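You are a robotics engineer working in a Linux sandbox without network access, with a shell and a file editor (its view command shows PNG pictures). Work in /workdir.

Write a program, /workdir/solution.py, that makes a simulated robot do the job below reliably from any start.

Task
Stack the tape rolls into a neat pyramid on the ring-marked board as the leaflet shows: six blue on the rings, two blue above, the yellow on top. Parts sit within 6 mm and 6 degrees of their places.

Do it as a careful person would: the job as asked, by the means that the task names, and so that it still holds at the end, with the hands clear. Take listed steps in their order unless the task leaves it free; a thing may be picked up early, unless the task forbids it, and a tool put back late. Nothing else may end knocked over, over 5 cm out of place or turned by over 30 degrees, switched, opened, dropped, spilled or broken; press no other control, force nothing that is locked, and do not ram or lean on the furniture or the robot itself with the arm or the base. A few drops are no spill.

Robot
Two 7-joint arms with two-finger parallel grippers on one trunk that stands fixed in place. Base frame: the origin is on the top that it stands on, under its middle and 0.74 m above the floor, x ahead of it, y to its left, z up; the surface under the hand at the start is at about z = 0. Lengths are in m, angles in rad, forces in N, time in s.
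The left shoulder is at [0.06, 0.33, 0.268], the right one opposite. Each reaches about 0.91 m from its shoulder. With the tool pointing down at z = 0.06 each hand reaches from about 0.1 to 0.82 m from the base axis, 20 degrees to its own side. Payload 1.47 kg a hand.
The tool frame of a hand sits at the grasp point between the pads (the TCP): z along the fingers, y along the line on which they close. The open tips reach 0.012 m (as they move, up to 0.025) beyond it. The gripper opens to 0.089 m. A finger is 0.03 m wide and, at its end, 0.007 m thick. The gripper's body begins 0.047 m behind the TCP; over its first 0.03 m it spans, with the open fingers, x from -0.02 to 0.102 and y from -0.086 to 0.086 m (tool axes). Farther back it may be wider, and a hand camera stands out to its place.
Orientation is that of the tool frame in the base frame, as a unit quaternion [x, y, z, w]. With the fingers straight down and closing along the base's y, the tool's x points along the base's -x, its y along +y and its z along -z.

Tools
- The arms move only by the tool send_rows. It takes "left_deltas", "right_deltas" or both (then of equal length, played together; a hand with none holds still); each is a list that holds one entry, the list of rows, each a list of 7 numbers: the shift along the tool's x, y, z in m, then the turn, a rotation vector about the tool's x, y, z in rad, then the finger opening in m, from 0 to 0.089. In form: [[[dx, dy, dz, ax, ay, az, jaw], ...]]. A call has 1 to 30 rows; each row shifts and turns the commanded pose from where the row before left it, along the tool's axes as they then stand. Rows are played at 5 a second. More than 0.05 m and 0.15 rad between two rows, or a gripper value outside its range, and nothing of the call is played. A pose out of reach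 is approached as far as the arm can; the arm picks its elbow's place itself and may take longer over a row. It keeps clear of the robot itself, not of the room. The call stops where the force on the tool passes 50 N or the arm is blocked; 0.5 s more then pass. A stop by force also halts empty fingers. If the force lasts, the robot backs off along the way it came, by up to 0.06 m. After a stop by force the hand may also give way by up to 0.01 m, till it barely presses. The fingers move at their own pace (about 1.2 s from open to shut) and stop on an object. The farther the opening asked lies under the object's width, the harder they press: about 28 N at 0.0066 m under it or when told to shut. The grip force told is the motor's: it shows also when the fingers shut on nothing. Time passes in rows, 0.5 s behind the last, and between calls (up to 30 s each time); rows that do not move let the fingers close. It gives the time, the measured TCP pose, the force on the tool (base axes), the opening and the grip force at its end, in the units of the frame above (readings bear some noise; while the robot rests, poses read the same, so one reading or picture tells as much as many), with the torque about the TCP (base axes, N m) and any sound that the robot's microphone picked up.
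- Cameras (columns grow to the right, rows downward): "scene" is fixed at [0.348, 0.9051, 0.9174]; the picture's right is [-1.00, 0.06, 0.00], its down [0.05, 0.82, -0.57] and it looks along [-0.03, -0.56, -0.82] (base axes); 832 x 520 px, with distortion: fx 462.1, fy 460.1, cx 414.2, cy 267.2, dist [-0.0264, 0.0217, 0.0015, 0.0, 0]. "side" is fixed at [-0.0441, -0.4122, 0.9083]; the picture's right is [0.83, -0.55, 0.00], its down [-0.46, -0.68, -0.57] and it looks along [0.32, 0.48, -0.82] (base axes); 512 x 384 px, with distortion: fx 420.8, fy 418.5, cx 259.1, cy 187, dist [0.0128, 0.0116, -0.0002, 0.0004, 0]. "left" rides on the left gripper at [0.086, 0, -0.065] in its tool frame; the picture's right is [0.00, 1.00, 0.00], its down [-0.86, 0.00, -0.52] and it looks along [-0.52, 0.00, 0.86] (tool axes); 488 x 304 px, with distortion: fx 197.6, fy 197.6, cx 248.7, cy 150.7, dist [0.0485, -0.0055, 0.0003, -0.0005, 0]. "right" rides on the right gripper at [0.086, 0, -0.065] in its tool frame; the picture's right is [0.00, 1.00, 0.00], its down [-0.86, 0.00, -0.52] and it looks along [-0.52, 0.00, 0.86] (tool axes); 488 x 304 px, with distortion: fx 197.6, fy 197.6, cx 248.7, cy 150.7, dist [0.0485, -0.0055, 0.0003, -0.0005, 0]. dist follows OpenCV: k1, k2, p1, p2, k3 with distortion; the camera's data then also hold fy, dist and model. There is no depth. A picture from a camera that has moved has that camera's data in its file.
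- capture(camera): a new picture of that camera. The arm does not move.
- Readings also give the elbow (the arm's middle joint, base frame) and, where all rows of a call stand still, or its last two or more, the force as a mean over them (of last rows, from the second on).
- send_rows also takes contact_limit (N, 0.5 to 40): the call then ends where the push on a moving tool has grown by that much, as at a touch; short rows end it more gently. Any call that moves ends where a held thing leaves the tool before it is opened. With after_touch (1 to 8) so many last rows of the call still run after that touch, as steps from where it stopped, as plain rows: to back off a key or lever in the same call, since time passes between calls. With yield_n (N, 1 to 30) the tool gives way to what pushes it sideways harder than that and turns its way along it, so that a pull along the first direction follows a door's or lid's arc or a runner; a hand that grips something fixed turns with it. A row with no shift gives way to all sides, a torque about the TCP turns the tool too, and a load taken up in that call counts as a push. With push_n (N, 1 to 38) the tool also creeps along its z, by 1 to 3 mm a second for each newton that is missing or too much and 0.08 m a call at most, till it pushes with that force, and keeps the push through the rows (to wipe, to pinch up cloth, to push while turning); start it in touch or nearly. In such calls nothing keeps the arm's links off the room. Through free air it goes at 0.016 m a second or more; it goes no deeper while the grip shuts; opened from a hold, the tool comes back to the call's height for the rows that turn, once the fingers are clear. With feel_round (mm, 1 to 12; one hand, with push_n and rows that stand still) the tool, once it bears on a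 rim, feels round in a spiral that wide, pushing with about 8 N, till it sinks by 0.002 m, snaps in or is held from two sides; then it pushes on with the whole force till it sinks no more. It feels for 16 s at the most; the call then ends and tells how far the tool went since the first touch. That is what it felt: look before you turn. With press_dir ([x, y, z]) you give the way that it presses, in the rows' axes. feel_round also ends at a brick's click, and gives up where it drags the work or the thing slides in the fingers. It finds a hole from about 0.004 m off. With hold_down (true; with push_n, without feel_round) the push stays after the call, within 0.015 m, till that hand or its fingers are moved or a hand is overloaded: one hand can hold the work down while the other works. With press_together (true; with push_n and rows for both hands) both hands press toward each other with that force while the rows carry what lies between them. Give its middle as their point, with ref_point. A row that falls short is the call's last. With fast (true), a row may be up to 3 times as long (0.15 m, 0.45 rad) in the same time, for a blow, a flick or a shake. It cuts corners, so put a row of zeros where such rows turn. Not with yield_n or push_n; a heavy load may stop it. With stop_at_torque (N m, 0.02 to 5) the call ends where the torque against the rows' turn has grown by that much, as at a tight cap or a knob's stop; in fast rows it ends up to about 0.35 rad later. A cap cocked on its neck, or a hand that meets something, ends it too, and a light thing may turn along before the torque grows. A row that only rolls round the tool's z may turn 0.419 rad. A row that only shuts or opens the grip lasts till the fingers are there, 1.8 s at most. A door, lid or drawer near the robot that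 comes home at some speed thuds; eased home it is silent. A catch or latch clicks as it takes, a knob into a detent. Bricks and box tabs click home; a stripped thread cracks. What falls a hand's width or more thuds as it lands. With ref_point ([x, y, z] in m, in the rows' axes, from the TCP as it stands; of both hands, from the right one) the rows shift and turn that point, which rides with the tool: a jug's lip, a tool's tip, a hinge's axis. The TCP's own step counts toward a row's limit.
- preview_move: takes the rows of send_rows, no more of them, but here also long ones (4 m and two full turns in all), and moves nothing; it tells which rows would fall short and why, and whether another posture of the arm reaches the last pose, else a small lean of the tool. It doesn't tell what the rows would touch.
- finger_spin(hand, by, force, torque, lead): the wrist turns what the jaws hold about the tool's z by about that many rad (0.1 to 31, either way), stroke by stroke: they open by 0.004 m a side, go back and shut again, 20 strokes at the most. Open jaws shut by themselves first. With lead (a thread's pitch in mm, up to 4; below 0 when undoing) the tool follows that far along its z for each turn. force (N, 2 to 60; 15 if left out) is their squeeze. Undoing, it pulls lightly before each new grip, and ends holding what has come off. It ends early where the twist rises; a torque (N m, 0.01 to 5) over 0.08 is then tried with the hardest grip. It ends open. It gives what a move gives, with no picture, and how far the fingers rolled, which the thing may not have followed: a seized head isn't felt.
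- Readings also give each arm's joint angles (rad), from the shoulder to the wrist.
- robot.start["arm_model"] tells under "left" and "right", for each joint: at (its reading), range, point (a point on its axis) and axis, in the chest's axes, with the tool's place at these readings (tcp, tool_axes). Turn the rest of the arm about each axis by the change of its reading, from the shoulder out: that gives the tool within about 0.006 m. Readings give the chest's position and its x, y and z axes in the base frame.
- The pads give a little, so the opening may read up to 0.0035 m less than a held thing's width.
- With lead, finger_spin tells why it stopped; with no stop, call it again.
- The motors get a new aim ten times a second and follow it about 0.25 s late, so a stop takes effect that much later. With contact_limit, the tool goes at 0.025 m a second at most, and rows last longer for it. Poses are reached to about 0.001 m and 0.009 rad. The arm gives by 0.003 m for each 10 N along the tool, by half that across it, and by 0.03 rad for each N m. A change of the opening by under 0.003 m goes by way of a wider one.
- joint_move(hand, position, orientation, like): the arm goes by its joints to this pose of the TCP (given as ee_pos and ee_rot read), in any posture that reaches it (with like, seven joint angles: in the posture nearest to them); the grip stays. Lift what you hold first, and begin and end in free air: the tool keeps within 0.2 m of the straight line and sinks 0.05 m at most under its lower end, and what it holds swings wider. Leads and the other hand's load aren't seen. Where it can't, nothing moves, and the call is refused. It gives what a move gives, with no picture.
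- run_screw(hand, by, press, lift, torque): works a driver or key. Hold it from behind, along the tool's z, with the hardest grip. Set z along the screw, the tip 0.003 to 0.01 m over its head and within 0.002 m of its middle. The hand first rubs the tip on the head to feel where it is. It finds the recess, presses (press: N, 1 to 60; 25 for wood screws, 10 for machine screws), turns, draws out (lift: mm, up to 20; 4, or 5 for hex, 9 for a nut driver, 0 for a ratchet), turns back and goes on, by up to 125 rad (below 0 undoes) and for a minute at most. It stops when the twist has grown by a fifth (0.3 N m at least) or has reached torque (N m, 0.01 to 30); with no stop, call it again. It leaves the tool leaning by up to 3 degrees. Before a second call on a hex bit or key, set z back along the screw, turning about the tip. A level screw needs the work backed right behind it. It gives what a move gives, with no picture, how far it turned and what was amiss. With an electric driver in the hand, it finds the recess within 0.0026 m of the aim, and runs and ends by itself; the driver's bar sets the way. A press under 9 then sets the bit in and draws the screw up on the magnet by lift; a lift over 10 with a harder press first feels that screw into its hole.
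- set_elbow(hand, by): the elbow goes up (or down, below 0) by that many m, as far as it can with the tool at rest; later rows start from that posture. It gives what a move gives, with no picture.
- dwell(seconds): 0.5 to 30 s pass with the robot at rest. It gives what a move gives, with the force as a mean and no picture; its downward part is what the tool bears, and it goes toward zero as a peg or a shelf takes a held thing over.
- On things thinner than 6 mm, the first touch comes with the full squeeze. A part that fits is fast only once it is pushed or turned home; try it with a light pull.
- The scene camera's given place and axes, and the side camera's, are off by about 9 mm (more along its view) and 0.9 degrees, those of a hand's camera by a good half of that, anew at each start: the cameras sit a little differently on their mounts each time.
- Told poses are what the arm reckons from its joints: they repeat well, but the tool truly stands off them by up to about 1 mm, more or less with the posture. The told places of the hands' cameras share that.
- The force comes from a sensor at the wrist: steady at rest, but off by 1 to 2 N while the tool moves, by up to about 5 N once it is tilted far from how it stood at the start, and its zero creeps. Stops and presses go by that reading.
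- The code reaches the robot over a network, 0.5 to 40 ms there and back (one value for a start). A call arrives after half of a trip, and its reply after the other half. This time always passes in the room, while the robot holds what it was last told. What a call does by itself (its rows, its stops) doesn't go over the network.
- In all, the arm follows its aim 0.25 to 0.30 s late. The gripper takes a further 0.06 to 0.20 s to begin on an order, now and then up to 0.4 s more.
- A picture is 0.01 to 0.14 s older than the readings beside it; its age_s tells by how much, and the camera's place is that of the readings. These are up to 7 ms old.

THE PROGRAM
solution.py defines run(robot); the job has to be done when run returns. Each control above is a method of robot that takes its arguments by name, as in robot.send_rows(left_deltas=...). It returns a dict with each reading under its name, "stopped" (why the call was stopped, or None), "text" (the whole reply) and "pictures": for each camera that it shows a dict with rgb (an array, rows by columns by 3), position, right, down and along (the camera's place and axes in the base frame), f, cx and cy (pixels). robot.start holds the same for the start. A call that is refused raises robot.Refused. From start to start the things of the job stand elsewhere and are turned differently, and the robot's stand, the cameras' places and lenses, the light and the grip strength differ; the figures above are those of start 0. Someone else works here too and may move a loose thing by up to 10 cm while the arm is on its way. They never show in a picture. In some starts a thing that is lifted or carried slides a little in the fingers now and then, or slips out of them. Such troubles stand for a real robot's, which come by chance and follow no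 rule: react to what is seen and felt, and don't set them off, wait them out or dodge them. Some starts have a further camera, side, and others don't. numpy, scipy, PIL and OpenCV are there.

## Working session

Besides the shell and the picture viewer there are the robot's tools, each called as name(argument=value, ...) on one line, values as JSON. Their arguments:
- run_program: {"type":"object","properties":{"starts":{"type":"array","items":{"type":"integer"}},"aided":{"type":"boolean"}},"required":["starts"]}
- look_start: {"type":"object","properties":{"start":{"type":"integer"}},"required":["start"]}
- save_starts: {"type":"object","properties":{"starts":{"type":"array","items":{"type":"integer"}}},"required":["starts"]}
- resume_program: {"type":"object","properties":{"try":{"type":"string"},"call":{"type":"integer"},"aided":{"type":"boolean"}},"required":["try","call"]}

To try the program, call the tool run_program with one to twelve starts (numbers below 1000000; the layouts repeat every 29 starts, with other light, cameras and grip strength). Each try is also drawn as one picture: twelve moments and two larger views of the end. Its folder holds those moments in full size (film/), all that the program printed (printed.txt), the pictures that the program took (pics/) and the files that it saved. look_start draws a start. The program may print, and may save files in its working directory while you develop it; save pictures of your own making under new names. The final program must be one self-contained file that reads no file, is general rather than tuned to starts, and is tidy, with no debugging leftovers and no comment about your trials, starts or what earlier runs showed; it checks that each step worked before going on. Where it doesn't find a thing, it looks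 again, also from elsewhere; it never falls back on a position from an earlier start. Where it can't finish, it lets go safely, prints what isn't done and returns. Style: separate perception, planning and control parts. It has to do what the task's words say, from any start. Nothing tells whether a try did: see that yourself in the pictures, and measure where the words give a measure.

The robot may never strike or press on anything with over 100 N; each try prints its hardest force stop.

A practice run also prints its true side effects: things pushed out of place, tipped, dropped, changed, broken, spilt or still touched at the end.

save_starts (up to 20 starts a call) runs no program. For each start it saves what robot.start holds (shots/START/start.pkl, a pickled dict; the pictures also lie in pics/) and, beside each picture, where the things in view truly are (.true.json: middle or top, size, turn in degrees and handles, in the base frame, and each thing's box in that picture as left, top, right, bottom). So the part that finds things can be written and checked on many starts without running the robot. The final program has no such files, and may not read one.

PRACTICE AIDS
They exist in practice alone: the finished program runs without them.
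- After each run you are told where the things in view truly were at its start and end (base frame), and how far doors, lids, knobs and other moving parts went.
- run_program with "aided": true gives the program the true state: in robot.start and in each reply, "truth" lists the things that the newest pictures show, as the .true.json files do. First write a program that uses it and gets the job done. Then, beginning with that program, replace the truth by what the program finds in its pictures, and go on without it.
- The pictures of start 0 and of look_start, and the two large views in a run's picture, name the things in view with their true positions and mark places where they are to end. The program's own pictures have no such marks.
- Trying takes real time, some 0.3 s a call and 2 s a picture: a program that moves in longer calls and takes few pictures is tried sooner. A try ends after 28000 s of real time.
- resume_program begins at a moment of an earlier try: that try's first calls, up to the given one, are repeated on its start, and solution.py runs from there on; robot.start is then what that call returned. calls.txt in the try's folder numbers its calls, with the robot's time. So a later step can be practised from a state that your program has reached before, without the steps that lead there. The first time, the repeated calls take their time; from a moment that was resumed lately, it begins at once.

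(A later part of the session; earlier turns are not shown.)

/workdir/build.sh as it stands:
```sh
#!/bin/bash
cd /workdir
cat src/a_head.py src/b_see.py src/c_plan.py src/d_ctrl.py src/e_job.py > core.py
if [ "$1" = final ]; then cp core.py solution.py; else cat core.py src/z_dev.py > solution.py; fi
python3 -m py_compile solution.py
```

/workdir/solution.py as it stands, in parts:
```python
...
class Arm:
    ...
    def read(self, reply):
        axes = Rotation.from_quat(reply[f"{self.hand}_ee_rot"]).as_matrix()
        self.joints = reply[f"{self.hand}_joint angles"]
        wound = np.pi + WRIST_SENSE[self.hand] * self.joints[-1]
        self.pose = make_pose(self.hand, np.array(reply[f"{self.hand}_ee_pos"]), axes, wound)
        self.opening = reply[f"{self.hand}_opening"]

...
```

```bash
cd /workdir && ./build.sh final && wc -l solution.py && python -c "import ast;ast.parse(open('solution.py').read());print('ok')" && ls && md5sum solution.py
```

```text
1911 solution.py
ok
__pycache__
build.sh
core.py
ev.py
ev10.py
ev11.py
ev12.py
ev13.py
ev14.py
ev15.py
ev2.py
ev3.py
ev4.py
ev5.py
ev6.py
ev7.pkl
ev7.py
ev7b.py
ev8.py
ev9.py
geo.py
joints.npy
jt.py
leaf1.py
leaf2.py
leaf3.py
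mont.py
o1.txt
o2.txt
pics
pm.py
res.py
runs
see.py
shots
sol_dev_backup.py
solution.py
src
start0
t1.py
t2.py
t2b.py
t3.py
t4.py
t5.py
t6.py
t7.py
t8.py
tl.py
tr.sh
tw.sh
view
wrapfix.py
6d25b13cb098d3001aa4e000cd4d4b53  solution.py
```

run_program(starts=[77000,77001,77002,77003,77004,77005,77006,77007,77008,77009,77010,77011])

```text
start 77000: the program ran to its end; ended at 445 s after 256 calls; force stops 0; side effects: none; picture: runs/026_start77000/film.png
truly, at the start (base frame, m): ring-marked board middle [0.349, 0.21, 0.009], turned -87.0 degrees; tape roll middle [0.266, 0.476, 0.025], turned -114.0 degrees; tape roll middle [0.249, -0.102, 0.025], turned -28.0 degrees; tape roll middle [0.228, 0.664, 0.025], turned -81.0 degrees; tape roll middle [0.215, -0.281, 0.025], turned -30.0 degrees; tape roll middle [0.431, 0.491, 0.025], turned 96.0 degrees; tape roll middle [0.418, -0.103, 0.025], turned -99.0 degrees; tape roll middle [0.387, 0.695, 0.025], turned -13.0 degrees; tape roll middle [0.559, -0.107, 0.025], turned 38.0 degrees; tape roll middle [0.347, -0.28, 0.025], turned 0.0 degrees; leaflet middle [0.632, 0.257, 0.133], turned -82.0 degrees
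truly, at the end (base frame, m): ring-marked board middle [0.349, 0.21, 0.009], turned -87.0 degrees; tape roll middle [0.347, 0.261, 0.093], turned -139.0 degrees; tape roll middle [0.298, 0.208, 0.043], turned 20.0 degrees; tape roll middle [0.291, 0.31, 0.043], turned -143.0 degrees; tape roll middle [0.352, 0.159, 0.093], turned 17.0 degrees; tape roll middle [0.4, 0.214, 0.043], turned 57.0 degrees; tape roll middle [0.304, 0.105, 0.043], turned -70.0 degrees; tape roll middle [0.393, 0.315, 0.043], turned -69.0 degrees; tape roll middle [0.405, 0.112, 0.043], turned 58.0 degrees; tape roll middle [0.348, 0.21, 0.143], turned 151.0 degrees; clamp disc middle [0.37, -0.79, 0.007], turned -90.0 degrees; filter wheel middle [0.37, -0.925, 0.009], turned -65.0 degrees
Set down: blue roll, back row, at +0.000 m along the board, 1.9 mm off.
Set down: blue roll, back row, at +0.102 m along the board, 1.3 mm off.
Set down: blue roll, back row, at -0.102 m along the board, 2.9 mm off.
Set down: blue roll, front row, at -0.102 m along the board, 0.5 mm off.
Set down: blue roll, front row, at +0.000 m along the board, 1.6 mm off.
Set down: blue roll, front row, at +0.102 m along the board, 2.2 mm off.
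Set down: blue roll, back row, at -0.102 m along the board, 0.9 mm off.
Set down: blue roll, second layer, at +0.051 m along the board, 1.3 mm off.
Set down: blue roll, second layer, at -0.051 m along the board, 2.1 mm off.
Set down: yellow roll, top, at +0.000 m along the board, 0.5 mm off.
The pyramid stands.

start 77001: the program ran to its end; ended at 450 s after 254 calls; force stops 0; side effects: none; picture: runs/026_start77001/film.png
truly, at the start (base frame, m): ring-marked board middle [0.289, 0.263, 0.009], turned -89.0 degrees; tape roll middle [0.104, 0.56, 0.025], turned 177.0 degrees; tape roll middle [0.247, -0.057, 0.025], turned -50.0 degrees; tape roll middle [0.21, 0.688, 0.025], turned -168.0 degrees; tape roll middle [0.289, -0.257, 0.025], turned -171.0 degrees; tape roll middle [0.328, 0.533, 0.025], turned 118.0 degrees; tape roll middle [0.406, -0.02, 0.025], turned -53.0 degrees; tape roll middle [0.426, 0.707, 0.025], turned 17.0 degrees; tape roll middle [0.552, 0.008, 0.025], turned 91.0 degrees; tape roll middle [0.559, -0.16, 0.025], turned -168.0 degrees; leaflet middle [0.595, 0.311, 0.133], turned -88.0 degrees
truly, at the end (base frame, m): ring-marked board middle [0.289, 0.263, 0.009], turned -89.0 degrees; tape roll middle [0.285, 0.314, 0.093], turned 89.0 degrees; tape roll middle [0.238, 0.264, 0.043], turned 177.0 degrees; tape roll middle [0.234, 0.364, 0.043], turned 102.0 degrees; tape roll middle [0.238, 0.162, 0.043], turned 96.0 degrees; tape roll middle [0.339, 0.264, 0.043], turned 71.0 degrees; tape roll middle [0.341, 0.162, 0.043], turned -33.0 degrees; tape roll middle [0.336, 0.367, 0.043], turned -35.0 degrees; tape roll middle [0.289, 0.213, 0.093], turned 168.0 degrees; tape roll middle [0.288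, 0.265, 0.143], turned -128.0 degrees; clamp disc middle [0.32, -0.74, 0.007], turned -90.0 degrees; filter wheel middle [0.32, -0.875, 0.009], turned -65.0 degrees
Set down: blue roll, back row, at +0.000 m along the board, 0.6 mm off.
Set down: blue roll, back row, at +0.102 m along the board, 0.5 mm off.
Set down: blue roll, back row, at -0.102 m along the board, 1.4 mm off.
Set down: blue roll, front row, at -0.102 m along the board, 0.8 mm off.
Set down: blue roll, front row, at +0.000 m along the board, 1.6 mm off.
Set down: blue roll, front row, at +0.102 m along the board, 0.7 mm off.
Set down: blue roll, front row, at +0.000 m along the board, 2.4 mm off.
Set down: blue roll, second layer, at +0.051 m along the board, 0.6 mm off.
Set down: blue roll, second layer, at -0.051 m along the board, 0.7 mm off.
Set down: yellow roll, top, at +0.000 m along the board, 2.1 mm off.
The pyramid stands.

start 77002: the program ran to its end; ended at 422 s after 239 calls; force stops 0; side effects: none; picture: runs/026_start77002/film.png
truly, at the start (base frame, m): ring-marked board middle [0.355, 0.2, 0.009], turned -90.0 degrees; tape roll middle [0.276, 0.527, 0.025], turned -130.0 degrees; tape roll middle [0.326, -0.087, 0.025], turned -84.0 degrees; tape roll middle [0.272, 0.681, 0.025], turned 19.0 degrees; tape roll middle [0.087, -0.199, 0.025], turned -125.0 degrees; tape roll middle [0.45, 0.459, 0.025], turned -100.0 degrees; tape roll middle [0.463, -0.096, 0.025], turned -159.0 degrees; tape roll middle [0.46, 0.639, 0.025], turned -173.0 degrees; tape roll middle [0.626, -0.15, 0.025], turned 178.0 degrees; tape roll middle [0.338, -0.317, 0.025], turned 163.0 degrees; leaflet middle [0.652, 0.201, 0.133], turned -88.0 degrees
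truly, at the end (base frame, m): ring-marked board middle [0.355, 0.2, 0.009], turned -90.0 degrees; tape roll middle [0.355, 0.25, 0.093], turned 149.0 degrees; tape roll middle [0.304, 0.199, 0.043], turned -62.0 degrees; tape roll middle [0.304, 0.301, 0.043], turned -34.0 degrees; tape roll middle [0.305, 0.097, 0.043], turned -31.0 degrees; tape roll middle [0.406, 0.198, 0.043], turned -79.0 degrees; tape roll middle [0.355, 0.149, 0.093], turned -150.0 degrees; tape roll middle [0.407, 0.301, 0.043], turned 147.0 degrees; tape roll middle [0.407, 0.097, 0.043], turned -147.0 degrees; tape roll middle [0.355, 0.2, 0.143], turned 160.0 degrees; clamp disc middle [0.37, -0.79, 0.007], turned -90.0 degrees; filter wheel middle [0.37, -0.925, 0.009], turned -65.0 degrees
Set down: blue roll, back row, at +0.102 m along the board, 0.4 mm off.
Set down: blue roll, back row, at +0.000 m along the board, 1.5 mm off.
Set down: blue roll, back row, at -0.102 m along the board, 1.3 mm off.
Set down: blue roll, front row, at +0.102 m along the board, 1.1 mm off.
Set down: blue roll, front row, at -0.102 m along the board, 0.9 mm off.
Set down: blue roll, front row, at +0.000 m along the board, 1.5 mm off.
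Set down: blue roll, second layer, at +0.051 m along the board, 0.6 mm off.
Set down: blue roll, second layer, at -0.051 m along the board, 0.8 mm off.
Set down: yellow roll, top, at +0.000 m along the board, 0.4 mm off.
The pyramid stands.

start 77003: the program ran to its end; ended at 383 s after 225 calls; force stops 0; side effects: none; picture: runs/026_start77003/film.png
truly, at the start (base frame, m): ring-marked board middle [0.355, 0.25, 0.009], turned -90.0 degrees; tape roll middle [0.103, 0.499, 0.025], turned -44.0 degrees; tape roll middle [0.236, -0.01, 0.025], turned 95.0 degrees; tape roll middle [0.169, 0.651, 0.025], turned 115.0 degrees; tape roll middle [0.1, -0.128, 0.025], turned 90.0 degrees; tape roll middle [0.441, 0.514, 0.025], turned 8.0 degrees; tape roll middle [0.378, -0.027, 0.025], turned 151.0 degrees; tape roll middle [0.457, 0.675, 0.025], turned 104.0 degrees; tape roll middle [0.562, -0.042, 0.025], turned -89.0 degrees; tape roll middle [0.278, -0.21, 0.025], turned 168.0 degrees; leaflet middle [0.647, 0.298, 0.133], turned -89.0 degrees
truly, at the end (base frame, m): ring-marked board middle [0.355, 0.25, 0.009], turned -90.0 degrees; tape roll middle [0.357, 0.301, 0.093], turned -122.0 degrees; tape roll middle [0.305, 0.25, 0.043], turned 170.0 degrees; tape roll middle [0.304, 0.352, 0.043], turned -18.0 degrees; tape roll middle [0.356, 0.198, 0.093], turned 108.0 degrees; tape roll middle [0.408, 0.25, 0.043], turned -31.0 degrees; tape roll middle [0.406, 0.147, 0.043], turned 167.0 degrees; tape roll middle [0.408, 0.351, 0.043], turned 68.0 degrees; tape roll middle [0.305, 0.148, 0.043], turned -54.0 degrees; tape roll middle [0.357, 0.25, 0.143], turned -132.0 degrees; clamp disc middle [0.37, -0.74, 0.007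], turned -90.0 degrees; filter wheel middle [0.37, -0.875, 0.009], turned -65.0 degrees
Set down: blue roll, back row, at +0.000 m along the board, 2.5 mm off.
Set down: blue roll, back row, at +0.102 m along the board, 1.7 mm off.
Set down: blue roll, back row, at -0.102 m along the board, 2.0 mm off.
Set down: blue roll, front row, at +0.000 m along the board, 1.3 mm off.
Set down: blue roll, front row, at -0.102 m along the board, 1.2 mm off.
Set down: blue roll, front row, at +0.102 m along the board, 1.7 mm off.
Set down: blue roll, second layer, at -0.051 m along the board, 2.4 mm off.
Set down: blue roll, second layer, at +0.051 m along the board, 1.7 mm off.
Set down: yellow roll, top, at +0.000 m along the board, 2.2 mm off.
The pyramid stands.

start 77004: the program ran to its end; ended at 400 s after 233 calls; force stops 0; side effects: none; picture: runs/026_start77004/film.png
truly, at the start (base frame, m): ring-marked board middle [0.325, 0.102, 0.009], turned -177.0 degrees; tape roll middle [0.256, 0.389, 0.025], turned -35.0 degrees; tape roll middle [0.248, -0.107, 0.025], turned -79.0 degrees; tape roll middle [0.186, 0.551, 0.025], turned -114.0 degrees; tape roll middle [0.219, -0.306, 0.025], turned -118.0 degrees; tape roll middle [0.452, 0.324, 0.025], turned -60.0 degrees; tape roll middle [0.549, -0.264, 0.025], turned 110.0 degrees; tape roll middle [0.523, 0.511, 0.025], turned -14.0 degrees; tape roll middle [0.573, -0.124, 0.025], turned 72.0 degrees; tape roll middle [0.405, -0.221, 0.025], turned -111.0 degrees; leaflet middle [0.649, 0.18, 0.133], turned -90.0 degrees
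truly, at the end (base frame, m): ring-marked board middle [0.325, 0.102, 0.009], turned -177.0 degrees; tape roll middle [0.273, 0.099, 0.093], turned -97.0 degrees; tape roll middle [0.226, 0.046, 0.043], turned -49.0 degrees; tape roll middle [0.221, 0.146, 0.043], turned -174.0 degrees; tape roll middle [0.329, 0.051, 0.043], turned -67.0 degrees; tape roll middle [0.322, 0.152, 0.043], turned -121.0 degrees; tape roll middle [0.429, 0.056, 0.043], turned 159.0 degrees; tape roll middle [0.425, 0.157, 0.043], turned -71.0 degrees; tape roll middle [0.376, 0.104, 0.093], turned 102.0 degrees; tape roll middle [0.324, 0.102, 0.143], turned -69.0 degrees; clamp disc middle [0.37, -0.84, 0.007], turned -90.0 degrees; filter wheel middle [0.37, -0.975, 0.009], turned -65.0 degrees
Set down: blue roll, back row, at +0.000 m along the board, 2.1 mm off.
Set down: blue roll, back row, at -0.102 m along the board, 0.2 mm off.
Set down: blue roll, back row, at +0.102 m along the board, 1.0 mm off.
Set down: blue roll, front row, at +0.102 m along the board, 1.4 mm off.
Set down: blue roll, front row, at +0.000 m along the board, 0.6 mm off.
Set down: blue roll, front row, at -0.102 m along the board, 0.9 mm off.
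Set down: blue roll, second layer, at +0.051 m along the board, 0.8 mm off.
Set down: blue roll, second layer, at -0.051 m along the board, 0.6 mm off.
Set down: yellow roll, top, at +0.000 m along the board, 0.4 mm off.
The pyramid stands.

start 77005: the program ran to its end; ended at 426 s after 246 calls; force stops 0; side effects: none; picture: runs/026_start77005/film.png
truly, at the start (base frame, m): ring-marked board middle [0.323, 0.267, 0.009], turned -90.0 degrees; tape roll middle [0.083, 0.54, 0.025], turned 112.0 degrees; tape roll middle [0.225, -0.036, 0.025], turned 108.0 degrees; tape roll middle [0.197, 0.785, 0.025], turned -162.0 degrees; tape roll middle [0.088, -0.175, 0.025], turned 22.0 degrees; tape roll middle [0.35, 0.527, 0.025], turned 78.0 degrees; tape roll middle [0.423, -0.031, 0.025], turned -172.0 degrees; tape roll middle [0.372, 0.72, 0.025], turned -9.0 degrees; tape roll middle [0.587, -0.101, 0.025], turned 166.0 degrees; tape roll middle [0.437, -0.219, 0.025], turned 145.0 degrees; leaflet middle [0.589, 0.303, 0.133], turned -92.0 degrees
truly, at the end (base frame, m): ring-marked board middle [0.323, 0.267, 0.009], turned -90.0 degrees; tape roll middle [0.272, 0.268, 0.043], turned -42.0 degrees; tape roll middle [0.273, 0.165, 0.043], turned -168.0 degrees; tape roll middle [0.273, 0.371, 0.043], turned 68.0 degrees; tape roll middle [0.324, 0.217, 0.093], turned 86.0 degrees; tape roll middle [0.324, 0.32, 0.093], turned 3.0 degrees; tape roll middle [0.375, 0.268, 0.043], turned -148.0 degrees; tape roll middle [0.376, 0.371, 0.043], turned -75.0 degrees; tape roll middle [0.375, 0.166, 0.043], turned -156.0 degrees; tape roll middle [0.324, 0.267, 0.143], turned -173.0 degrees; clamp disc middle [0.32, -0.74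, 0.007], turned -90.0 degrees; filter wheel middle [0.32, -0.875, 0.009], turned -65.0 degrees
Set down: blue roll, back row, at +0.102 m along the board, 2.3 mm off.
Set down: blue roll, back row, at +0.000 m along the board, 0.7 mm off.
Set down: blue roll, back row, at -0.102 m along the board, 2.4 mm off.
Set down: blue roll, front row, at +0.000 m along the board, 1.3 mm off.
Set down: blue roll, back row, at +0.102 m along the board, 1.7 mm off.
Set down: blue roll, front row, at -0.102 m along the board, 1.4 mm off.
Set down: blue roll, front row, at +0.102 m along the board, 0.7 mm off.
Set down: blue roll, second layer, at +0.051 m along the board, 1.4 mm off.
Set down: blue roll, second layer, at -0.051 m along the board, 1.9 mm off.
Set down: yellow roll, top, at +0.000 m along the board, 0.7 mm off.
The pyramid stands.

start 77006: the program ran to its end; ended at 408 s after 233 calls; force stops 0; side effects: none; picture: runs/026_start77006/film.png
truly, at the start (base frame, m): ring-marked board middle [0.355, 0.25, 0.009], turned -90.0 degrees; tape roll middle [0.223, 0.54, 0.025], turned -159.0 degrees; tape roll middle [0.147, 0.019, 0.025], turned 18.0 degrees; tape roll middle [0.217, 0.735, 0.025], turned 26.0 degrees; tape roll middle [0.262, -0.228, 0.025], turned -1.0 degrees; tape roll middle [0.368, 0.536, 0.025], turned 25.0 degrees; tape roll middle [0.349, -0.001, 0.025], turned 99.0 degrees; tape roll middle [0.52, 0.605, 0.025], turned 39.0 degrees; tape roll middle [0.555, -0.023, 0.025], turned -61.0 degrees; tape roll middle [0.507, -0.189, 0.025], turned -177.0 degrees; leaflet middle [0.661, 0.275, 0.133], turned -88.0 degrees
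truly, at the end (base frame, m): ring-marked board middle [0.355, 0.25, 0.009], turned -90.0 degrees; tape roll middle [0.355, 0.301, 0.093], turned 145.0 degrees; tape roll middle [0.303, 0.251, 0.043], turned 71.0 degrees; tape roll middle [0.304, 0.353, 0.043], turned -78.0 degrees; tape roll middle [0.303, 0.149, 0.043], turned 158.0 degrees; tape roll middle [0.405, 0.251, 0.043], turned -57.0 degrees; tape roll middle [0.355, 0.199, 0.093], turned 122.0 degrees; tape roll middle [0.405, 0.353, 0.043], turned 11.0 degrees; tape roll middle [0.406, 0.15, 0.043], turned -59.0 degrees; tape roll middle [0.354, 0.251, 0.143], turned -147.0 degrees; clamp disc middle [0.37, -0.74, 0.007], turned -90.0 degrees; filter wheel middle [0.37, -0.875, 0.009], turned -65.0 degrees
Set down: blue roll, back row, at +0.102 m along the board, 1.8 mm off.
Set down: blue roll, back row, at +0.000 m along the board, 1.4 mm off.
Set down: blue roll, back row, at -0.102 m along the board, 1.9 mm off.
Set down: blue roll, front row, at +0.000 m along the board, 1.4 mm off.
Set down: blue roll, front row, at -0.102 m along the board, 1.5 mm off.
Set down: blue roll, front row, at +0.102 m along the board, 1.7 mm off.
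Set down: blue roll, second layer, at -0.051 m along the board, 1.2 mm off.
Set down: blue roll, second layer, at +0.051 m along the board, 0.7 mm off.
Set down: yellow roll, top, at +0.000 m along the board, 0.9 mm off.
The pyramid stands.

start 77007: the program ran to its end; ended at 411 s after 233 calls; force stops 0; side effects: none; picture: runs/026_start77007/film.png
truly, at the start (base frame, m): ring-marked board middle [0.329, 0.248, 0.009], turned -90.0 degrees; tape roll middle [0.194, 0.518, 0.025], turned 13.0 degrees; tape roll middle [0.242, -0.023, 0.025], turned -55.0 degrees; tape roll middle [0.279, 0.696, 0.025], turned -61.0 degrees; tape roll middle [0.178, -0.214, 0.025], turned -76.0 degrees; tape roll middle [0.416, 0.54, 0.025], turned 86.0 degrees; tape roll middle [0.426, -0.039, 0.025], turned 166.0 degrees; tape roll middle [0.565, 0.614, 0.025], turned -163.0 degrees; tape roll middle [0.641, -0.03, 0.025], turned 47.0 degrees; tape roll middle [0.391, -0.249, 0.025], turned -112.0 degrees; leaflet middle [0.62, 0.291, 0.133], turned -83.0 degrees
truly, at the end (base frame, m): ring-marked board middle [0.329, 0.248, 0.009], turned -90.0 degrees; tape roll middle [0.331, 0.298, 0.093], turned -47.0 degrees; tape roll middle [0.279, 0.248, 0.043], turned 71.0 degrees; tape roll middle [0.28, 0.349, 0.043], turned -155.0 degrees; tape roll middle [0.279, 0.146, 0.043], turned 66.0 degrees; tape roll middle [0.38, 0.246, 0.043], turned -50.0 degrees; tape roll middle [0.328, 0.196, 0.093], turned -178.0 degrees; tape roll middle [0.382, 0.35, 0.043], turned 174.0 degrees; tape roll middle [0.38, 0.146, 0.043], turned 76.0 degrees; tape roll middle [0.329, 0.247, 0.143], turned -70.0 degrees; clamp disc middle [0.37, -0.74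, 0.007], turned -90.0 degrees; filter wheel middle [0.37, -0.875, 0.009], turned -65.0 degrees
Set down: blue roll, back row, at +0.102 m along the board, 1.1 mm off.
Set down: blue roll, back row, at -0.102 m along the board, 0.6 mm off.
Set down: blue roll, back row, at +0.000 m along the board, 2.2 mm off.
Set down: blue roll, front row, at +0.000 m along the board, 1.9 mm off.
Set down: blue roll, front row, at +0.102 m along the board, 1.9 mm off.
Set down: blue roll, front row, at -0.102 m along the board, 2.1 mm off.
Set down: blue roll, second layer, at -0.051 m along the board, 1.2 mm off.
Set down: blue roll, second layer, at +0.051 m along the board, 1.6 mm off.
Set down: yellow roll, top, at +0.000 m along the board, 1.3 mm off.
The pyramid stands.

start 77008: the program ran to its end; ended at 446 s after 239 calls; force stops 0; side effects: none; picture: runs/026_start77008/film.png
truly, at the start (base frame, m): ring-marked board middle [0.304, 0.251, 0.009], turned -91.0 degrees; tape roll middle [0.091, 0.487, 0.025], turned -54.0 degrees; tape roll middle [0.221, -0.022, 0.025], turned -28.0 degrees; tape roll middle [0.203, 0.723, 0.025], turned -15.0 degrees; tape roll middle [0.244, -0.195, 0.025], turned -117.0 degrees; tape roll middle [0.365, 0.539, 0.025], turned 75.0 degrees; tape roll middle [0.372, -0.019, 0.025], turned 146.0 degrees; tape roll middle [0.373, 0.735, 0.025], turned -131.0 degrees; tape roll middle [0.544, -0.009, 0.025], turned 61.0 degrees; tape roll middle [0.495, -0.203, 0.025], turned 141.0 degrees; leaflet middle [0.581, 0.3, 0.133], turned -92.0 degrees
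truly, at the end (base frame, m): ring-marked board middle [0.304, 0.251, 0.009], turned -91.0 degrees; tape roll middle [0.254, 0.251, 0.043], turned 144.0 degrees; tape roll middle [0.305, 0.198, 0.093], turned 11.0 degrees; tape roll middle [0.255, 0.352, 0.043], turned -156.0 degrees; tape roll middle [0.253, 0.148, 0.043], turned 126.0 degrees; tape roll middle [0.306, 0.301, 0.093], turned 42.0 degrees; tape roll middle [0.356, 0.249, 0.043], turned -140.0 degrees; tape roll middle [0.357, 0.351, 0.043], turned -178.0 degrees; tape roll middle [0.354, 0.148, 0.043], turned 70.0 degrees; tape roll middle [0.305, 0.251, 0.143], turned -28.0 degrees; clamp disc middle [0.32, -0.74, 0.007], turned -90.0 degrees; filter wheel middle [0.32, -0.875, 0.009], turned -65.0 degrees
Set down: blue roll, back row, at +0.102 m along the board, 1.2 mm off.
Set down: blue roll, back row, at +0.000 m along the board, 1.8 mm off.
Set down: blue roll, back row, at -0.102 m along the board, 1.3 mm off.
Set down: blue roll, front row, at +0.000 m along the board, 0.2 mm off.
Set down: blue roll, front row, at -0.102 m along the board, 1.5 mm off.
Set down: blue roll, front row, at +0.102 m along the board, 2.2 mm off.
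Set down: blue roll, second layer, at -0.051 m along the board, 1.7 mm off.
Set down: blue roll, second layer, at +0.051 m along the board, 2.3 mm off.
Set down: yellow roll, top, at +0.000 m along the board, 0.5 mm off.
The pyramid stands.

start 77009: the program ran to its end; ended at 422 s after 238 calls; force stops 0; side effects: none; picture: runs/026_start77009/film.png
truly, at the start (base frame, m): ring-marked board middle [0.335, 0.193, 0.009], turned -7.0 degrees; tape roll middle [0.196, 0.478, 0.025], turned -62.0 degrees; tape roll middle [0.268, -0.072, 0.025], turned -74.0 degrees; tape roll middle [0.294, 0.628, 0.025], turned 67.0 degrees; tape roll middle [0.195, -0.286, 0.025], turned -138.0 degrees; tape roll middle [0.405, 0.443, 0.025], turned 81.0 degrees; tape roll middle [0.426, -0.045, 0.025], turned 152.0 degrees; tape roll middle [0.562, 0.635, 0.025], turned 22.0 degrees; tape roll middle [0.609, -0.132, 0.025], turned 146.0 degrees; tape roll middle [0.435, -0.238, 0.025], turned -178.0 degrees; leaflet middle [0.648, 0.223, 0.133], turned -89.0 degrees
truly, at the end (base frame, m): ring-marked board middle [0.335, 0.193, 0.009], turned -7.0 degrees; tape roll middle [0.284, 0.2, 0.093], turned -140.0 degrees; tape roll middle [0.239, 0.258, 0.043], turned 166.0 degrees; tape roll middle [0.342, 0.245, 0.043], turned -56.0 degrees; tape roll middle [0.229, 0.157, 0.043], turned 134.0 degrees; tape roll middle [0.386, 0.188, 0.093], turned 11.0 degrees; tape roll middle [0.43, 0.132, 0.043], turned 168.0 degrees; tape roll middle [0.443, 0.235, 0.043], turned -19.0 degrees; tape roll middle [0.33, 0.144, 0.043], turned -174.0 degrees; tape roll middle [0.336, 0.195, 0.143], turned -9.0 degrees; clamp disc middle [0.37, -0.79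, 0.007], turned -90.0 degrees; filter wheel middle [0.37, -0.925, 0.009], turned -65.0 degrees
Set down: blue roll, back row, at -0.102 m along the board, 1.5 mm off.
Set down: blue roll, back row, at +0.102 m along the board, 2.6 mm off.
Set down: blue roll, back row, at +0.000 m along the board, 1.7 mm off.
Set down: blue roll, front row, at -0.102 m along the board, 2.5 mm off.
Set down: blue roll, front row, at +0.000 m along the board, 1.3 mm off.
Set down: blue roll, front row, at +0.102 m along the board, 1.0 mm off.
Set down: blue roll, second layer, at -0.051 m along the board, 0.9 mm off.
Set down: blue roll, second layer, at +0.051 m along the board, 1.0 mm off.
Set down: yellow roll, top, at +0.000 m along the board, 2.0 mm off.
The pyramid stands.

start 77010: the program ran to its end; ended at 412 s after 234 calls; force stops 0; side effects: none; picture: runs/026_start77010/film.png
truly, at the start (base frame, m): ring-marked board middle [0.278, -0.108, 0.009], turned 166.0 degrees; tape roll middle [0.151, 0.146, 0.025], turned -47.0 degrees; tape roll middle [0.218, -0.353, 0.025], turned -67.0 degrees; tape roll middle [0.308, 0.344, 0.025], turned 105.0 degrees; tape roll middle [0.164, -0.509, 0.025], turned -120.0 degrees; tape roll middle [0.424, 0.139, 0.025], turned -122.0 degrees; tape roll middle [0.404, -0.361, 0.025], turned 143.0 degrees; tape roll middle [0.456, 0.312, 0.025], turned 65.0 degrees; tape roll middle [0.632, -0.367, 0.025], turned -177.0 degrees; tape roll middle [0.308, -0.52, 0.025], turned -95.0 degrees; leaflet middle [0.623, -0.038, 0.133], turned -92.0 degrees
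truly, at the end (base frame, m): ring-marked board middle [0.278, -0.108, 0.009], turned 166.0 degrees; tape roll middle [0.191, -0.033, 0.043], turned -103.0 degrees; tape roll middle [0.228, -0.095, 0.093], turned -3.0 degrees; tape roll middle [0.29, -0.058, 0.043], turned 42.0 degrees; tape roll middle [0.168, -0.132, 0.043], turned -63.0 degrees; tape roll middle [0.267, -0.157, 0.043], turned -56.0 degrees; tape roll middle [0.327, -0.119, 0.093], turned -178.0 degrees; tape roll middle [0.39, -0.082, 0.043], turned 12.0 degrees; tape roll middle [0.365, -0.181, 0.043], turned -132.0 degrees; tape roll middle [0.28, -0.107, 0.143], turned -15.0 degrees
Set down: blue roll, back row, at +0.000 m along the board, 0.8 mm off.
Set down: blue roll, back row, at -0.102 m along the board, 1.4 mm off.
Set down: blue roll, back row, at +0.102 m along the board, 1.1 mm off.
Set down: blue roll, front row, at -0.102 m along the board, 1.8 mm off.
Set down: blue roll, front row, at +0.000 m along the board, 1.6 mm off.
Set down: blue roll, front row, at +0.102 m along the board, 1.4 mm off.
Set down: blue roll, second layer, at -0.051 m along the board, 1.0 mm off.
Set down: blue roll, second layer, at +0.051 m along the board, 1.1 mm off.
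Set down: yellow roll, top, at +0.000 m along the board, 1.8 mm off.
The pyramid stands.

start 77011: the program ran to its end; ended at 411 s after 230 calls; force stops 0; side effects: none; picture: runs/026_start77011/film.png
truly, at the start (base frame, m): ring-marked board middle [0.342, 0.242, 0.009], turned -180.0 degrees; tape roll middle [0.284, 0.471, 0.025], turned 160.0 degrees; tape roll middle [0.264, -0.08, 0.025], turned -2.0 degrees; tape roll middle [0.24, 0.674, 0.025], turned -118.0 degrees; tape roll middle [0.266, -0.241, 0.025], turned 39.0 degrees; tape roll middle [0.447, 0.471, 0.025], turned -105.0 degrees; tape roll middle [0.403, -0.013, 0.025], turned 48.0 degrees; tape roll middle [0.512, 0.629, 0.025], turned -148.0 degrees; tape roll middle [0.696, -0.066, 0.025], turned 100.0 degrees; tape roll middle [0.554, -0.135, 0.025], turned -30.0 degrees; leaflet middle [0.65, 0.26, 0.133], turned -89.0 degrees
truly, at the end (base frame, m): ring-marked board middle [0.342, 0.242, 0.009], turned -180.0 degrees; tape roll middle [0.29, 0.242, 0.093], turned 108.0 degrees; tape roll middle [0.24, 0.293, 0.043], turned -165.0 degrees; tape roll middle [0.341, 0.294, 0.043], turned 53.0 degrees; tape roll middle [0.24, 0.189, 0.043], turned -88.0 degrees; tape roll middle [0.392, 0.243, 0.093], turned -144.0 degrees; tape roll middle [0.443, 0.193, 0.043], turned 97.0 degrees; tape roll middle [0.443, 0.295, 0.043], turned 159.0 degrees; tape roll middle [0.343, 0.192, 0.043], turned 137.0 degrees; tape roll middle [0.342, 0.243, 0.143], turned -4.0 degrees; clamp disc middle [0.37, -0.79, 0.007], turned -90.0 degrees; filter wheel middle [0.37, -0.925, 0.009], turned -65.0 degrees
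Set down: blue roll, back row, at +0.000 m along the board, 0.4 mm off.
Set down: blue roll, back row, at +0.102 m along the board, 1.4 mm off.
Set down: blue roll, back row, at -0.102 m along the board, 1.3 mm off.
Set down: blue roll, front row, at +0.102 m along the board, 0.4 mm off.
Set down: blue roll, front row, at +0.000 m along the board, 0.9 mm off.
Set down: blue roll, front row, at -0.102 m along the board, 0.4 mm off.
Set down: blue roll, second layer, at +0.051 m along the board, 0.4 mm off.
Set down: blue roll, second layer, at -0.051 m along the board, 1.3 mm off.
Set down: yellow roll, top, at +0.000 m along the board, 0.6 mm off.
The pyramid stands.
```

```bash
cd /workdir && ls runs/026_start77000 | head -20; ls runs/026_start77000/pics | wc -l; ls runs/026_start77000/film | head -20; cat runs/026_start77000/printed.txt; cat tr.sh; cat tw.sh
```

```text
calls.txt
film
film.png
pics
printed.txt
solution.py
136
00_0s.png
01_29s.png
02_49s.png
03_82s.png
04_108s.png
05_132s.png
06_168s.png
07_200s.png
08_250s.png
09_313s.png
10_371s.png
11_445s.png
Set down: blue roll, back row, at +0.000 m along the board, 1.9 mm off.
Set down: blue roll, back row, at +0.102 m along the board, 1.3 mm off.
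Set down: blue roll, back row, at -0.102 m along the board, 2.9 mm off.
Set down: blue roll, front row, at -0.102 m along the board, 0.5 mm off.
Set down: blue roll, front row, at +0.000 m along the board, 1.6 mm off.
Set down: blue roll, front row, at +0.102 m along the board, 2.2 mm off.
Set down: blue roll, back row, at -0.102 m along the board, 0.9 mm off.
Set down: blue roll, second layer, at +0.051 m along the board, 1.3 mm off.
Set down: blue roll, second layer, at -0.051 m along the board, 2.1 mm off.
Set down: yellow roll, top, at +0.000 m along the board, 0.5 mm off.
The pyramid stands.
#!/bin/bash
# tr.sh run from to
sed 's/np.float64//g; s/array//g; s/stopped in row/STOP/; s/the force on the tool changed by as much as was asked.*/touch/' runs/$1/trace.txt | awk -v a=$2 -v b=$3 '{n=substr($1,2)+0} n>=a && n<=b' | grep -v '>> measure_held' | sed -E 's/\[(-?[0-9.]+, ){6}-?[0-9.]+\]//' | cut -c1-${4:-170}
#!/bin/bash
# tw.sh run from to : events and odd rolls only
sed 's/np.float64//g; s/array//g' runs/$1/trace.txt | awk -v a=$2 -v b=$3 '{n=substr($1,2)+0} n>=a && n<=b' | grep -E "${5:-capture|>>|PRINT|world|preview}" | grep -v 'measure_held' | sed -E 's/world Placement.*\}/world/' | sed -E "s/\('[by]', \(\[[^]]*\]\), 0\),? ?/./g; s/, error=.*hand=/ /; s/Move\(roll=Roll\(colour=//" | cut -c1-${4:-190}
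```

View /workdir/runs/026_start77000/film.png

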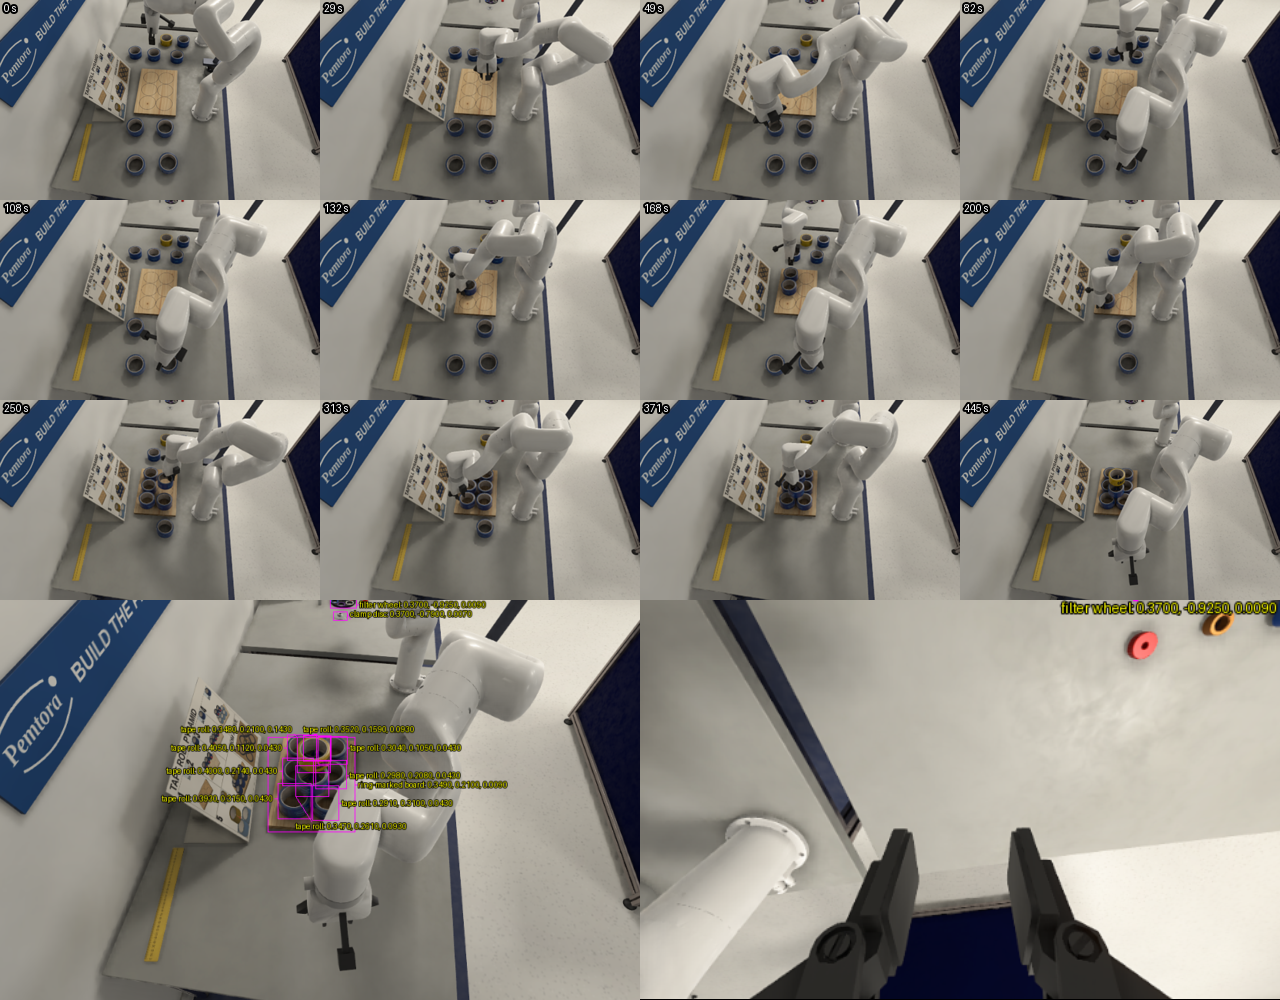

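```bash
cd /workdir && cat > chk.py <<'EOF'
import numpy as np, sys
from scipy.optimize import linear_sum_assignment
def check(name, board, rolls):
    bx,by,a=board; a=np.radians(a)
    u=np.array([np.cos(a),np.sin(a)]); v=np.array([-u[1],u[0]])
    S=[(al,ac,.043) for al in(-.102,0,.102) for ac in(-.051,.051)]+[(-.051,0,.093),(.051,0,.093)]
    P=np.array([[*(np.array([bx,by])+al*u+ac*v),z] for al,ac,z in S])
    R=np.array(rolls)
    D=np.linalg.norm(R[:8,None]-P[None],axis=2); i,j=linear_sum_assignment(D)
    e=list(D[i,j])+[np.linalg.norm(R[8]-[bx,by,.143])]
    print(name,' '.join('%.1f'%(1000*x) for x in e),'max %.1f'%(1000*max(e)))
    return e
EOF
cat > chk26.py <<'EOF'
from chk import *
T={
77000:((.349,.21,-87),[(.347,.261,.093),(.298,.208,.043),(.291,.31,.043),(.352,.159,.093),(.4,.214,.043),(.304,.105,.043),(.393,.315,.043),(.405,.112,.043),(.348,.21,.143)]),
77001:((.289,.263,-89),[(.285,.314,.093),(.238,.264,.043),(.234,.364,.043),(.238,.162,.043),(.339,.264,.043),(.341,.162,.043),(.336,.367,.043),(.289,.213,.093),(.288,.265,.143)]),
77002:((.355,.2,-90),[(.355,.25,.093),(.304,.199,.043),(.304,.301,.043),(.305,.097,.043),(.406,.198,.043),(.355,.149,.093),(.407,.301,.043),(.407,.097,.043),(.355,.2,.143)]),
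77003:((.355,.25,-90),[(.357,.301,.093),(.305,.25,.043),(.304,.352,.043),(.356,.198,.093),(.408,.25,.043),(.406,.147,.043),(.408,.351,.043),(.305,.148,.043),(.357,.25,.143)]),
77004:((.325,.102,-177),[(.273,.099,.093),(.226,.046,.043),(.221,.146,.043),(.329,.051,.043),(.322,.152,.043),(.429,.056,.043),(.425,.157,.043),(.376,.104,.093),(.324,.102,.143)]),
77005:((.323,.267,-90),[(.272,.268,.043),(.273,.165,.043),(.273,.371,.043),(.324,.217,.093),(.324,.32,.093),(.375,.268,.043),(.376,.371,.043),(.375,.166,.043),(.324,.267,.143)]),
77006:((.355,.25,-90),[(.355,.301,.093),(.303,.251,.043),(.304,.353,.043),(.303,.149,.043),(.405,.251,.043),(.355,.199,.093),(.405,.353,.043),(.406,.15,.043),(.354,.251,.143)]),
77007:((.329,.248,-90),[(.331,.298,.093),(.279,.248,.043),(.28,.349,.043),(.279,.146,.043),(.38,.246,.043),(.328,.196,.093),(.382,.35,.043),(.38,.146,.043),(.329,.247,.143)]),
77008:((.304,.251,-91),[(.254,.251,.043),(.305,.198,.093),(.255,.352,.043),(.253,.148,.043),(.306,.301,.093),(.356,.249,.043),(.357,.351,.043),(.354,.148,.043),(.305,.251,.143)]),
77009:((.335,.193,-7),[(.284,.2,.093),(.239,.258,.043),(.342,.245,.043),(.229,.157,.043),(.386,.188,.093),(.43,.132,.043),(.443,.235,.043),(.33,.144,.043),(.336,.195,.143)]),
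77010:((.278,-.108,166),[(.191,-.033,.043),(.228,-.095,.093),(.29,-.058,.043),(.168,-.132,.043),(.267,-.157,.043),(.327,-.119,.093),(.39,-.082,.043),(.365,-.181,.043),(.28,-.107,.143)]),
77011:((.342,.242,-180),[(.29,.242,.093),(.24,.293,.043),(.341,.294,.043),(.24,.189,.043),(.392,.243,.093),(.443,.193,.043),(.443,.295,.043),(.343,.192,.043),(.342,.243,.143)]),
}
E=np.concatenate([check(k,*v) for k,v in T.items()]); print('rms',np.sqrt((E**2).mean())*1000,'max',E.max()*1000)
EOF
python chk26.py; grep -n "Set down" -B45 -A25 src/e_job.py | sed -n 1,140p
```

```text
77000 0.7 0.7 1.9 0.3 1.3 0.8 1.7 1.2 1.0 max 1.9
77001 3.1 1.9 2.2 2.6 1.0 0.8 2.5 1.3 2.2 max 3.1
77002 1.0 1.0 1.0 1.4 2.0 0.0 1.4 1.4 0.0 max 2.0
77003 2.0 1.0 0.0 1.4 2.0 1.0 2.2 1.0 2.0 max 2.2
77004 1.1 0.3 1.7 1.3 1.0 0.7 1.5 0.7 1.0 max 1.7
77005 1.0 1.0 2.2 1.4 2.2 1.4 2.8 1.4 1.0 max 2.8
77006 0.0 1.4 1.0 1.4 1.4 0.0 1.4 2.0 1.4 max 2.0
77007 2.2 1.0 2.2 1.0 2.0 1.4 2.0 0.0 1.0 max 2.2
77008 1.3 2.8 1.9 2.6 1.5 1.5 1.1 0.8 1.0 max 2.8
77009 0.9 2.2 1.6 2.6 1.3 2.1 3.8 2.0 2.2 max 3.8
77010 0.9 0.8 0.6 1.5 1.4 1.4 1.4 1.2 2.2 max 2.2
77011 1.0 0.0 1.4 2.0 1.4 2.2 2.2 1.4 1.0 max 2.2
rms 1.59074952919576 max 3.8495870883989762
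372-            arm.feel_toward(shifted(arm.aim, -0.016 * UP))
373-            if not standing:
374-                arm.move(shifted(pose, PLACE_HOVER * UP))
375-                self.world.bad_spots.append(centre)
376-                self.checked = False
377-                raise Mishap("the roll doesn't come down to its place")
378-        self.let_go(arm, Roll(roll.colour, at_height(roll.centre, centre[2]), error=np.inf))
379-
380-    def let_go(self, arm, roll):
381-        arm.held = None
382-        arm.set_jaw(RELEASE_JAW)
383-        self.world.add(roll, unmoved=self.world.rolls)
384-        arm.move(shifted(arm.aim, HOVER * UP))
385-        arm.jaw = OPEN_JAW
386-        self.measure(arm, roll)
387-
388-    def put_away(self, arm):
389-        """Set the held roll down on a bare spot of the table."""
390-        spot = free_spot(self.world, arm.hand, arm.to_base(arm.held), [arm.hand])
391-        if spot is None:
392-            raise GiveUp("there is no room to set the roll down")
393-        self.place(Move(arm.held, arm.hand, 0, spot=spot))
394-
395-    def after_drop(self, arm):
396-        self.lost_at = arm.to_base(arm.held).centre
397-        self.checked = False
398-        arm.held = None
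399-        arm.jaw = OPEN_JAW
400-        arm.move(shifted(arm.aim, max(0.03, 0.16 - arm.aim[2]) * UP))
401-        self.robot.dwell(seconds=2.0)
402-
403-    def carry_out(self, move):
404-        goal = move.slot.centre(self.world.board) if move.slot else move.spot
405-        where = move.roll.centre
406-        try:
407-            self.pick(move)
408-            where = goal
409-            self.place(move)
410-        except Dropped:
411-            raise
412-        except Mishap:
413-            self.failed.append((where, (move.hand, move.side)))
414-            raise
415-        if move.slot:
416-            offset = level_distance(self.world.nearest(move.roll.colour, goal, np.inf).centre, goal)
417:            print(f"Set down: {move.slot}, {1000 * offset:.1f} mm off.")
418-
419-    # ---- the whole -------------------------------------------------------------------
420-
421-    def step(self):
422-        """Do the next thing that is due; True once the pyramid stands and has been checked."""
423-        world = self.world
424-        for arm in self.arms.values():
425-            if arm.held is not None and arm.opening < WALL_OPENING[0]:
426-                self.after_drop(arm)
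427-            elif arm.held is not None:
428-                self.put_away(arm)
429-        if self.lost_at is not None:
430-            self.search()
431-        slots = world.open_slots()
432-        if not self.checked and len(slots) < len(SLOTS):
433-            self.check_stack()
434-            return False
435-        if not slots:
436-            return True
437-        move = MovePlanner(world, self.active, self.failures).next_move()
438-        if move is None:
439-            self.search()
440-            move = MovePlanner(world, self.active, self.failures).next_move()
441-        if move is None:
442-            raise GiveUp(f"no {slots[0].colour} roll was found within reach")
```

```bash
cd /workdir && grep -n "^def \|^class \|^    def " src/e_job.py; sed -n 1,5p runs/026_start77000/calls.txt | cut -c1-200; grep -il "thud\|left the\|slip" runs/026_start*/calls.txt
```

```text
18:class GiveUp(Exception):
22:class Job:
23:    def __init__(self, robot):
35:    def use(self, hand):
42:    def park(self, hand, angle=PARK_ANGLE, radius=SWEEP_RADIUS):
52:    def head_for(self, arm, goals, back_off=np.zeros(3)):
62:    def travel(self, arm, goals, back_off=np.zeros(3)):
72:    def try_travel(self, arm, goals):
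85:    def first_view(self, camera):
88:    def capture(self, camera):
92:    def look(self, arm):
99:    def spot_board(self, view, around, half, to_beat):
107:    def spot_leaflet(self, view, around, half, to_beat):
114:    def sweep(self, hand, angles, wound):
122:    def wider_views(self):
128:    def find_furnishings(self):
143:    def refine_leaflet(self, views):
149:    def board_views(self, arm, heights):
160:    def fit_mount(self, hand, views, reaches, least_agreeing):
172:    def calibrate(self, hand):
192:    def take_stock(self):
205:    def views_of(self, arm, point, sideways=0.0):
215:    def arm_near(self, point):
222:    def lose(self, roll):
226:    def search(self):
241:    def board_unmoved(self, view):
249:    def confirm_board(self, arm):
265:    def check_stack(self):
287:    def failures(self, point, hand, side):
291:    def measure(self, arm, roll):
299:    def approach(self, arm, roll, side):
313:    def pick(self, move):
329:    def measure_held(self, arm, view):
336:    def place(self, move):
359:    def set_down(self, arm, centre, yaw, tolerance):
380:    def let_go(self, arm, roll):
388:    def put_away(self, arm):
395:    def after_drop(self, arm):
403:    def carry_out(self, move):
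421:    def step(self):
449:    def build(self):
459:    def withdraw(self):
474:def run(robot):
1 1.9 s preview_move
2 7.3 s send_rows
3 8.6 s set_elbow
4 10.4 s joint_move
5 10.5 s preview_move
```

```bash
cd /workdir && sed -n 265,286p src/e_job.py; sed -n 443,500p src/e_job.py; grep -n "TOLERANCE\|def open_slots\|def in_slot\|def holder\|IN_PLACE" src/*.py | head -20
```

```text
    def check_stack(self):
        """Measure the rolls on the board from above; one that shows in no view is forgotten."""
        arm = self.arm_near(self.world.board.middle)
        unseen = [roll for roll in self.world.rolls if self.world.slot_of(roll)]
        board_seen = False
        for view in self.views_of(arm, self.world.board.middle):
            board_seen = board_seen or self.board_unmoved(view)
            for roll in list(unseen):
                fit = fit_rim(view, roll, LEVEL)
                if fit and fit.support > 0.4:
                    self.world.note([fit.roll])
                    unseen.remove(roll)
            if board_seen and all(self.world.borne_by(roll) for roll in unseen):
                self.checked = True
                return
        for roll in [roll for roll in unseen if not self.world.borne_by(roll)]:
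            self.lose(roll)
        if not board_seen:
            self.confirm_board(arm)

    # ---- handling --------------------------------------------------------------------

        self.checked = True
        self.carry_out(move)
        if move.slot and all(slot.layer != move.slot.layer for slot in world.open_slots()):
            self.checked = False
        return False

    def build(self):
        self.take_stock()
        for _ in range(MOST_MOVES):
            try:
                if self.step():
                    return
            except Mishap as mishap:
                print(f"Trying again: {mishap}.")
        raise GiveUp("too many tries")

    def withdraw(self):
        """Let go of anything still held, and take both hands away from the work."""
        for hand in sorted(HANDS, key=lambda hand: hand != self.active):
            arm = self.arms[hand]
            try:
                if arm.held is not None:
                    arm.feel_toward(np.r_[arm.aim[:2], 0.025, arm.aim[3:]])
                    arm.held = None
                    arm.set_jaw(RELEASE_JAW)
                    arm.move(shifted(arm.aim, HOVER * UP))
                self.park(hand)
            except (Mishap, self.robot.Refused) as trouble:
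                print(f"The {hand} arm stays where it is: {trouble}.")


def run(robot):
    job = Job(robot)
    try:
        job.build()
        print("The pyramid stands.")
    except (GiveUp, Mishap, robot.Refused, ValueError, cv2.error) as trouble:
        print(f"Stopping: {trouble}.")
        for slot in job.world.open_slots():
            print(f"Not done: {slot}.")
    job.withdraw()
src/c_plan.py:184:    def open_slots(self):
```

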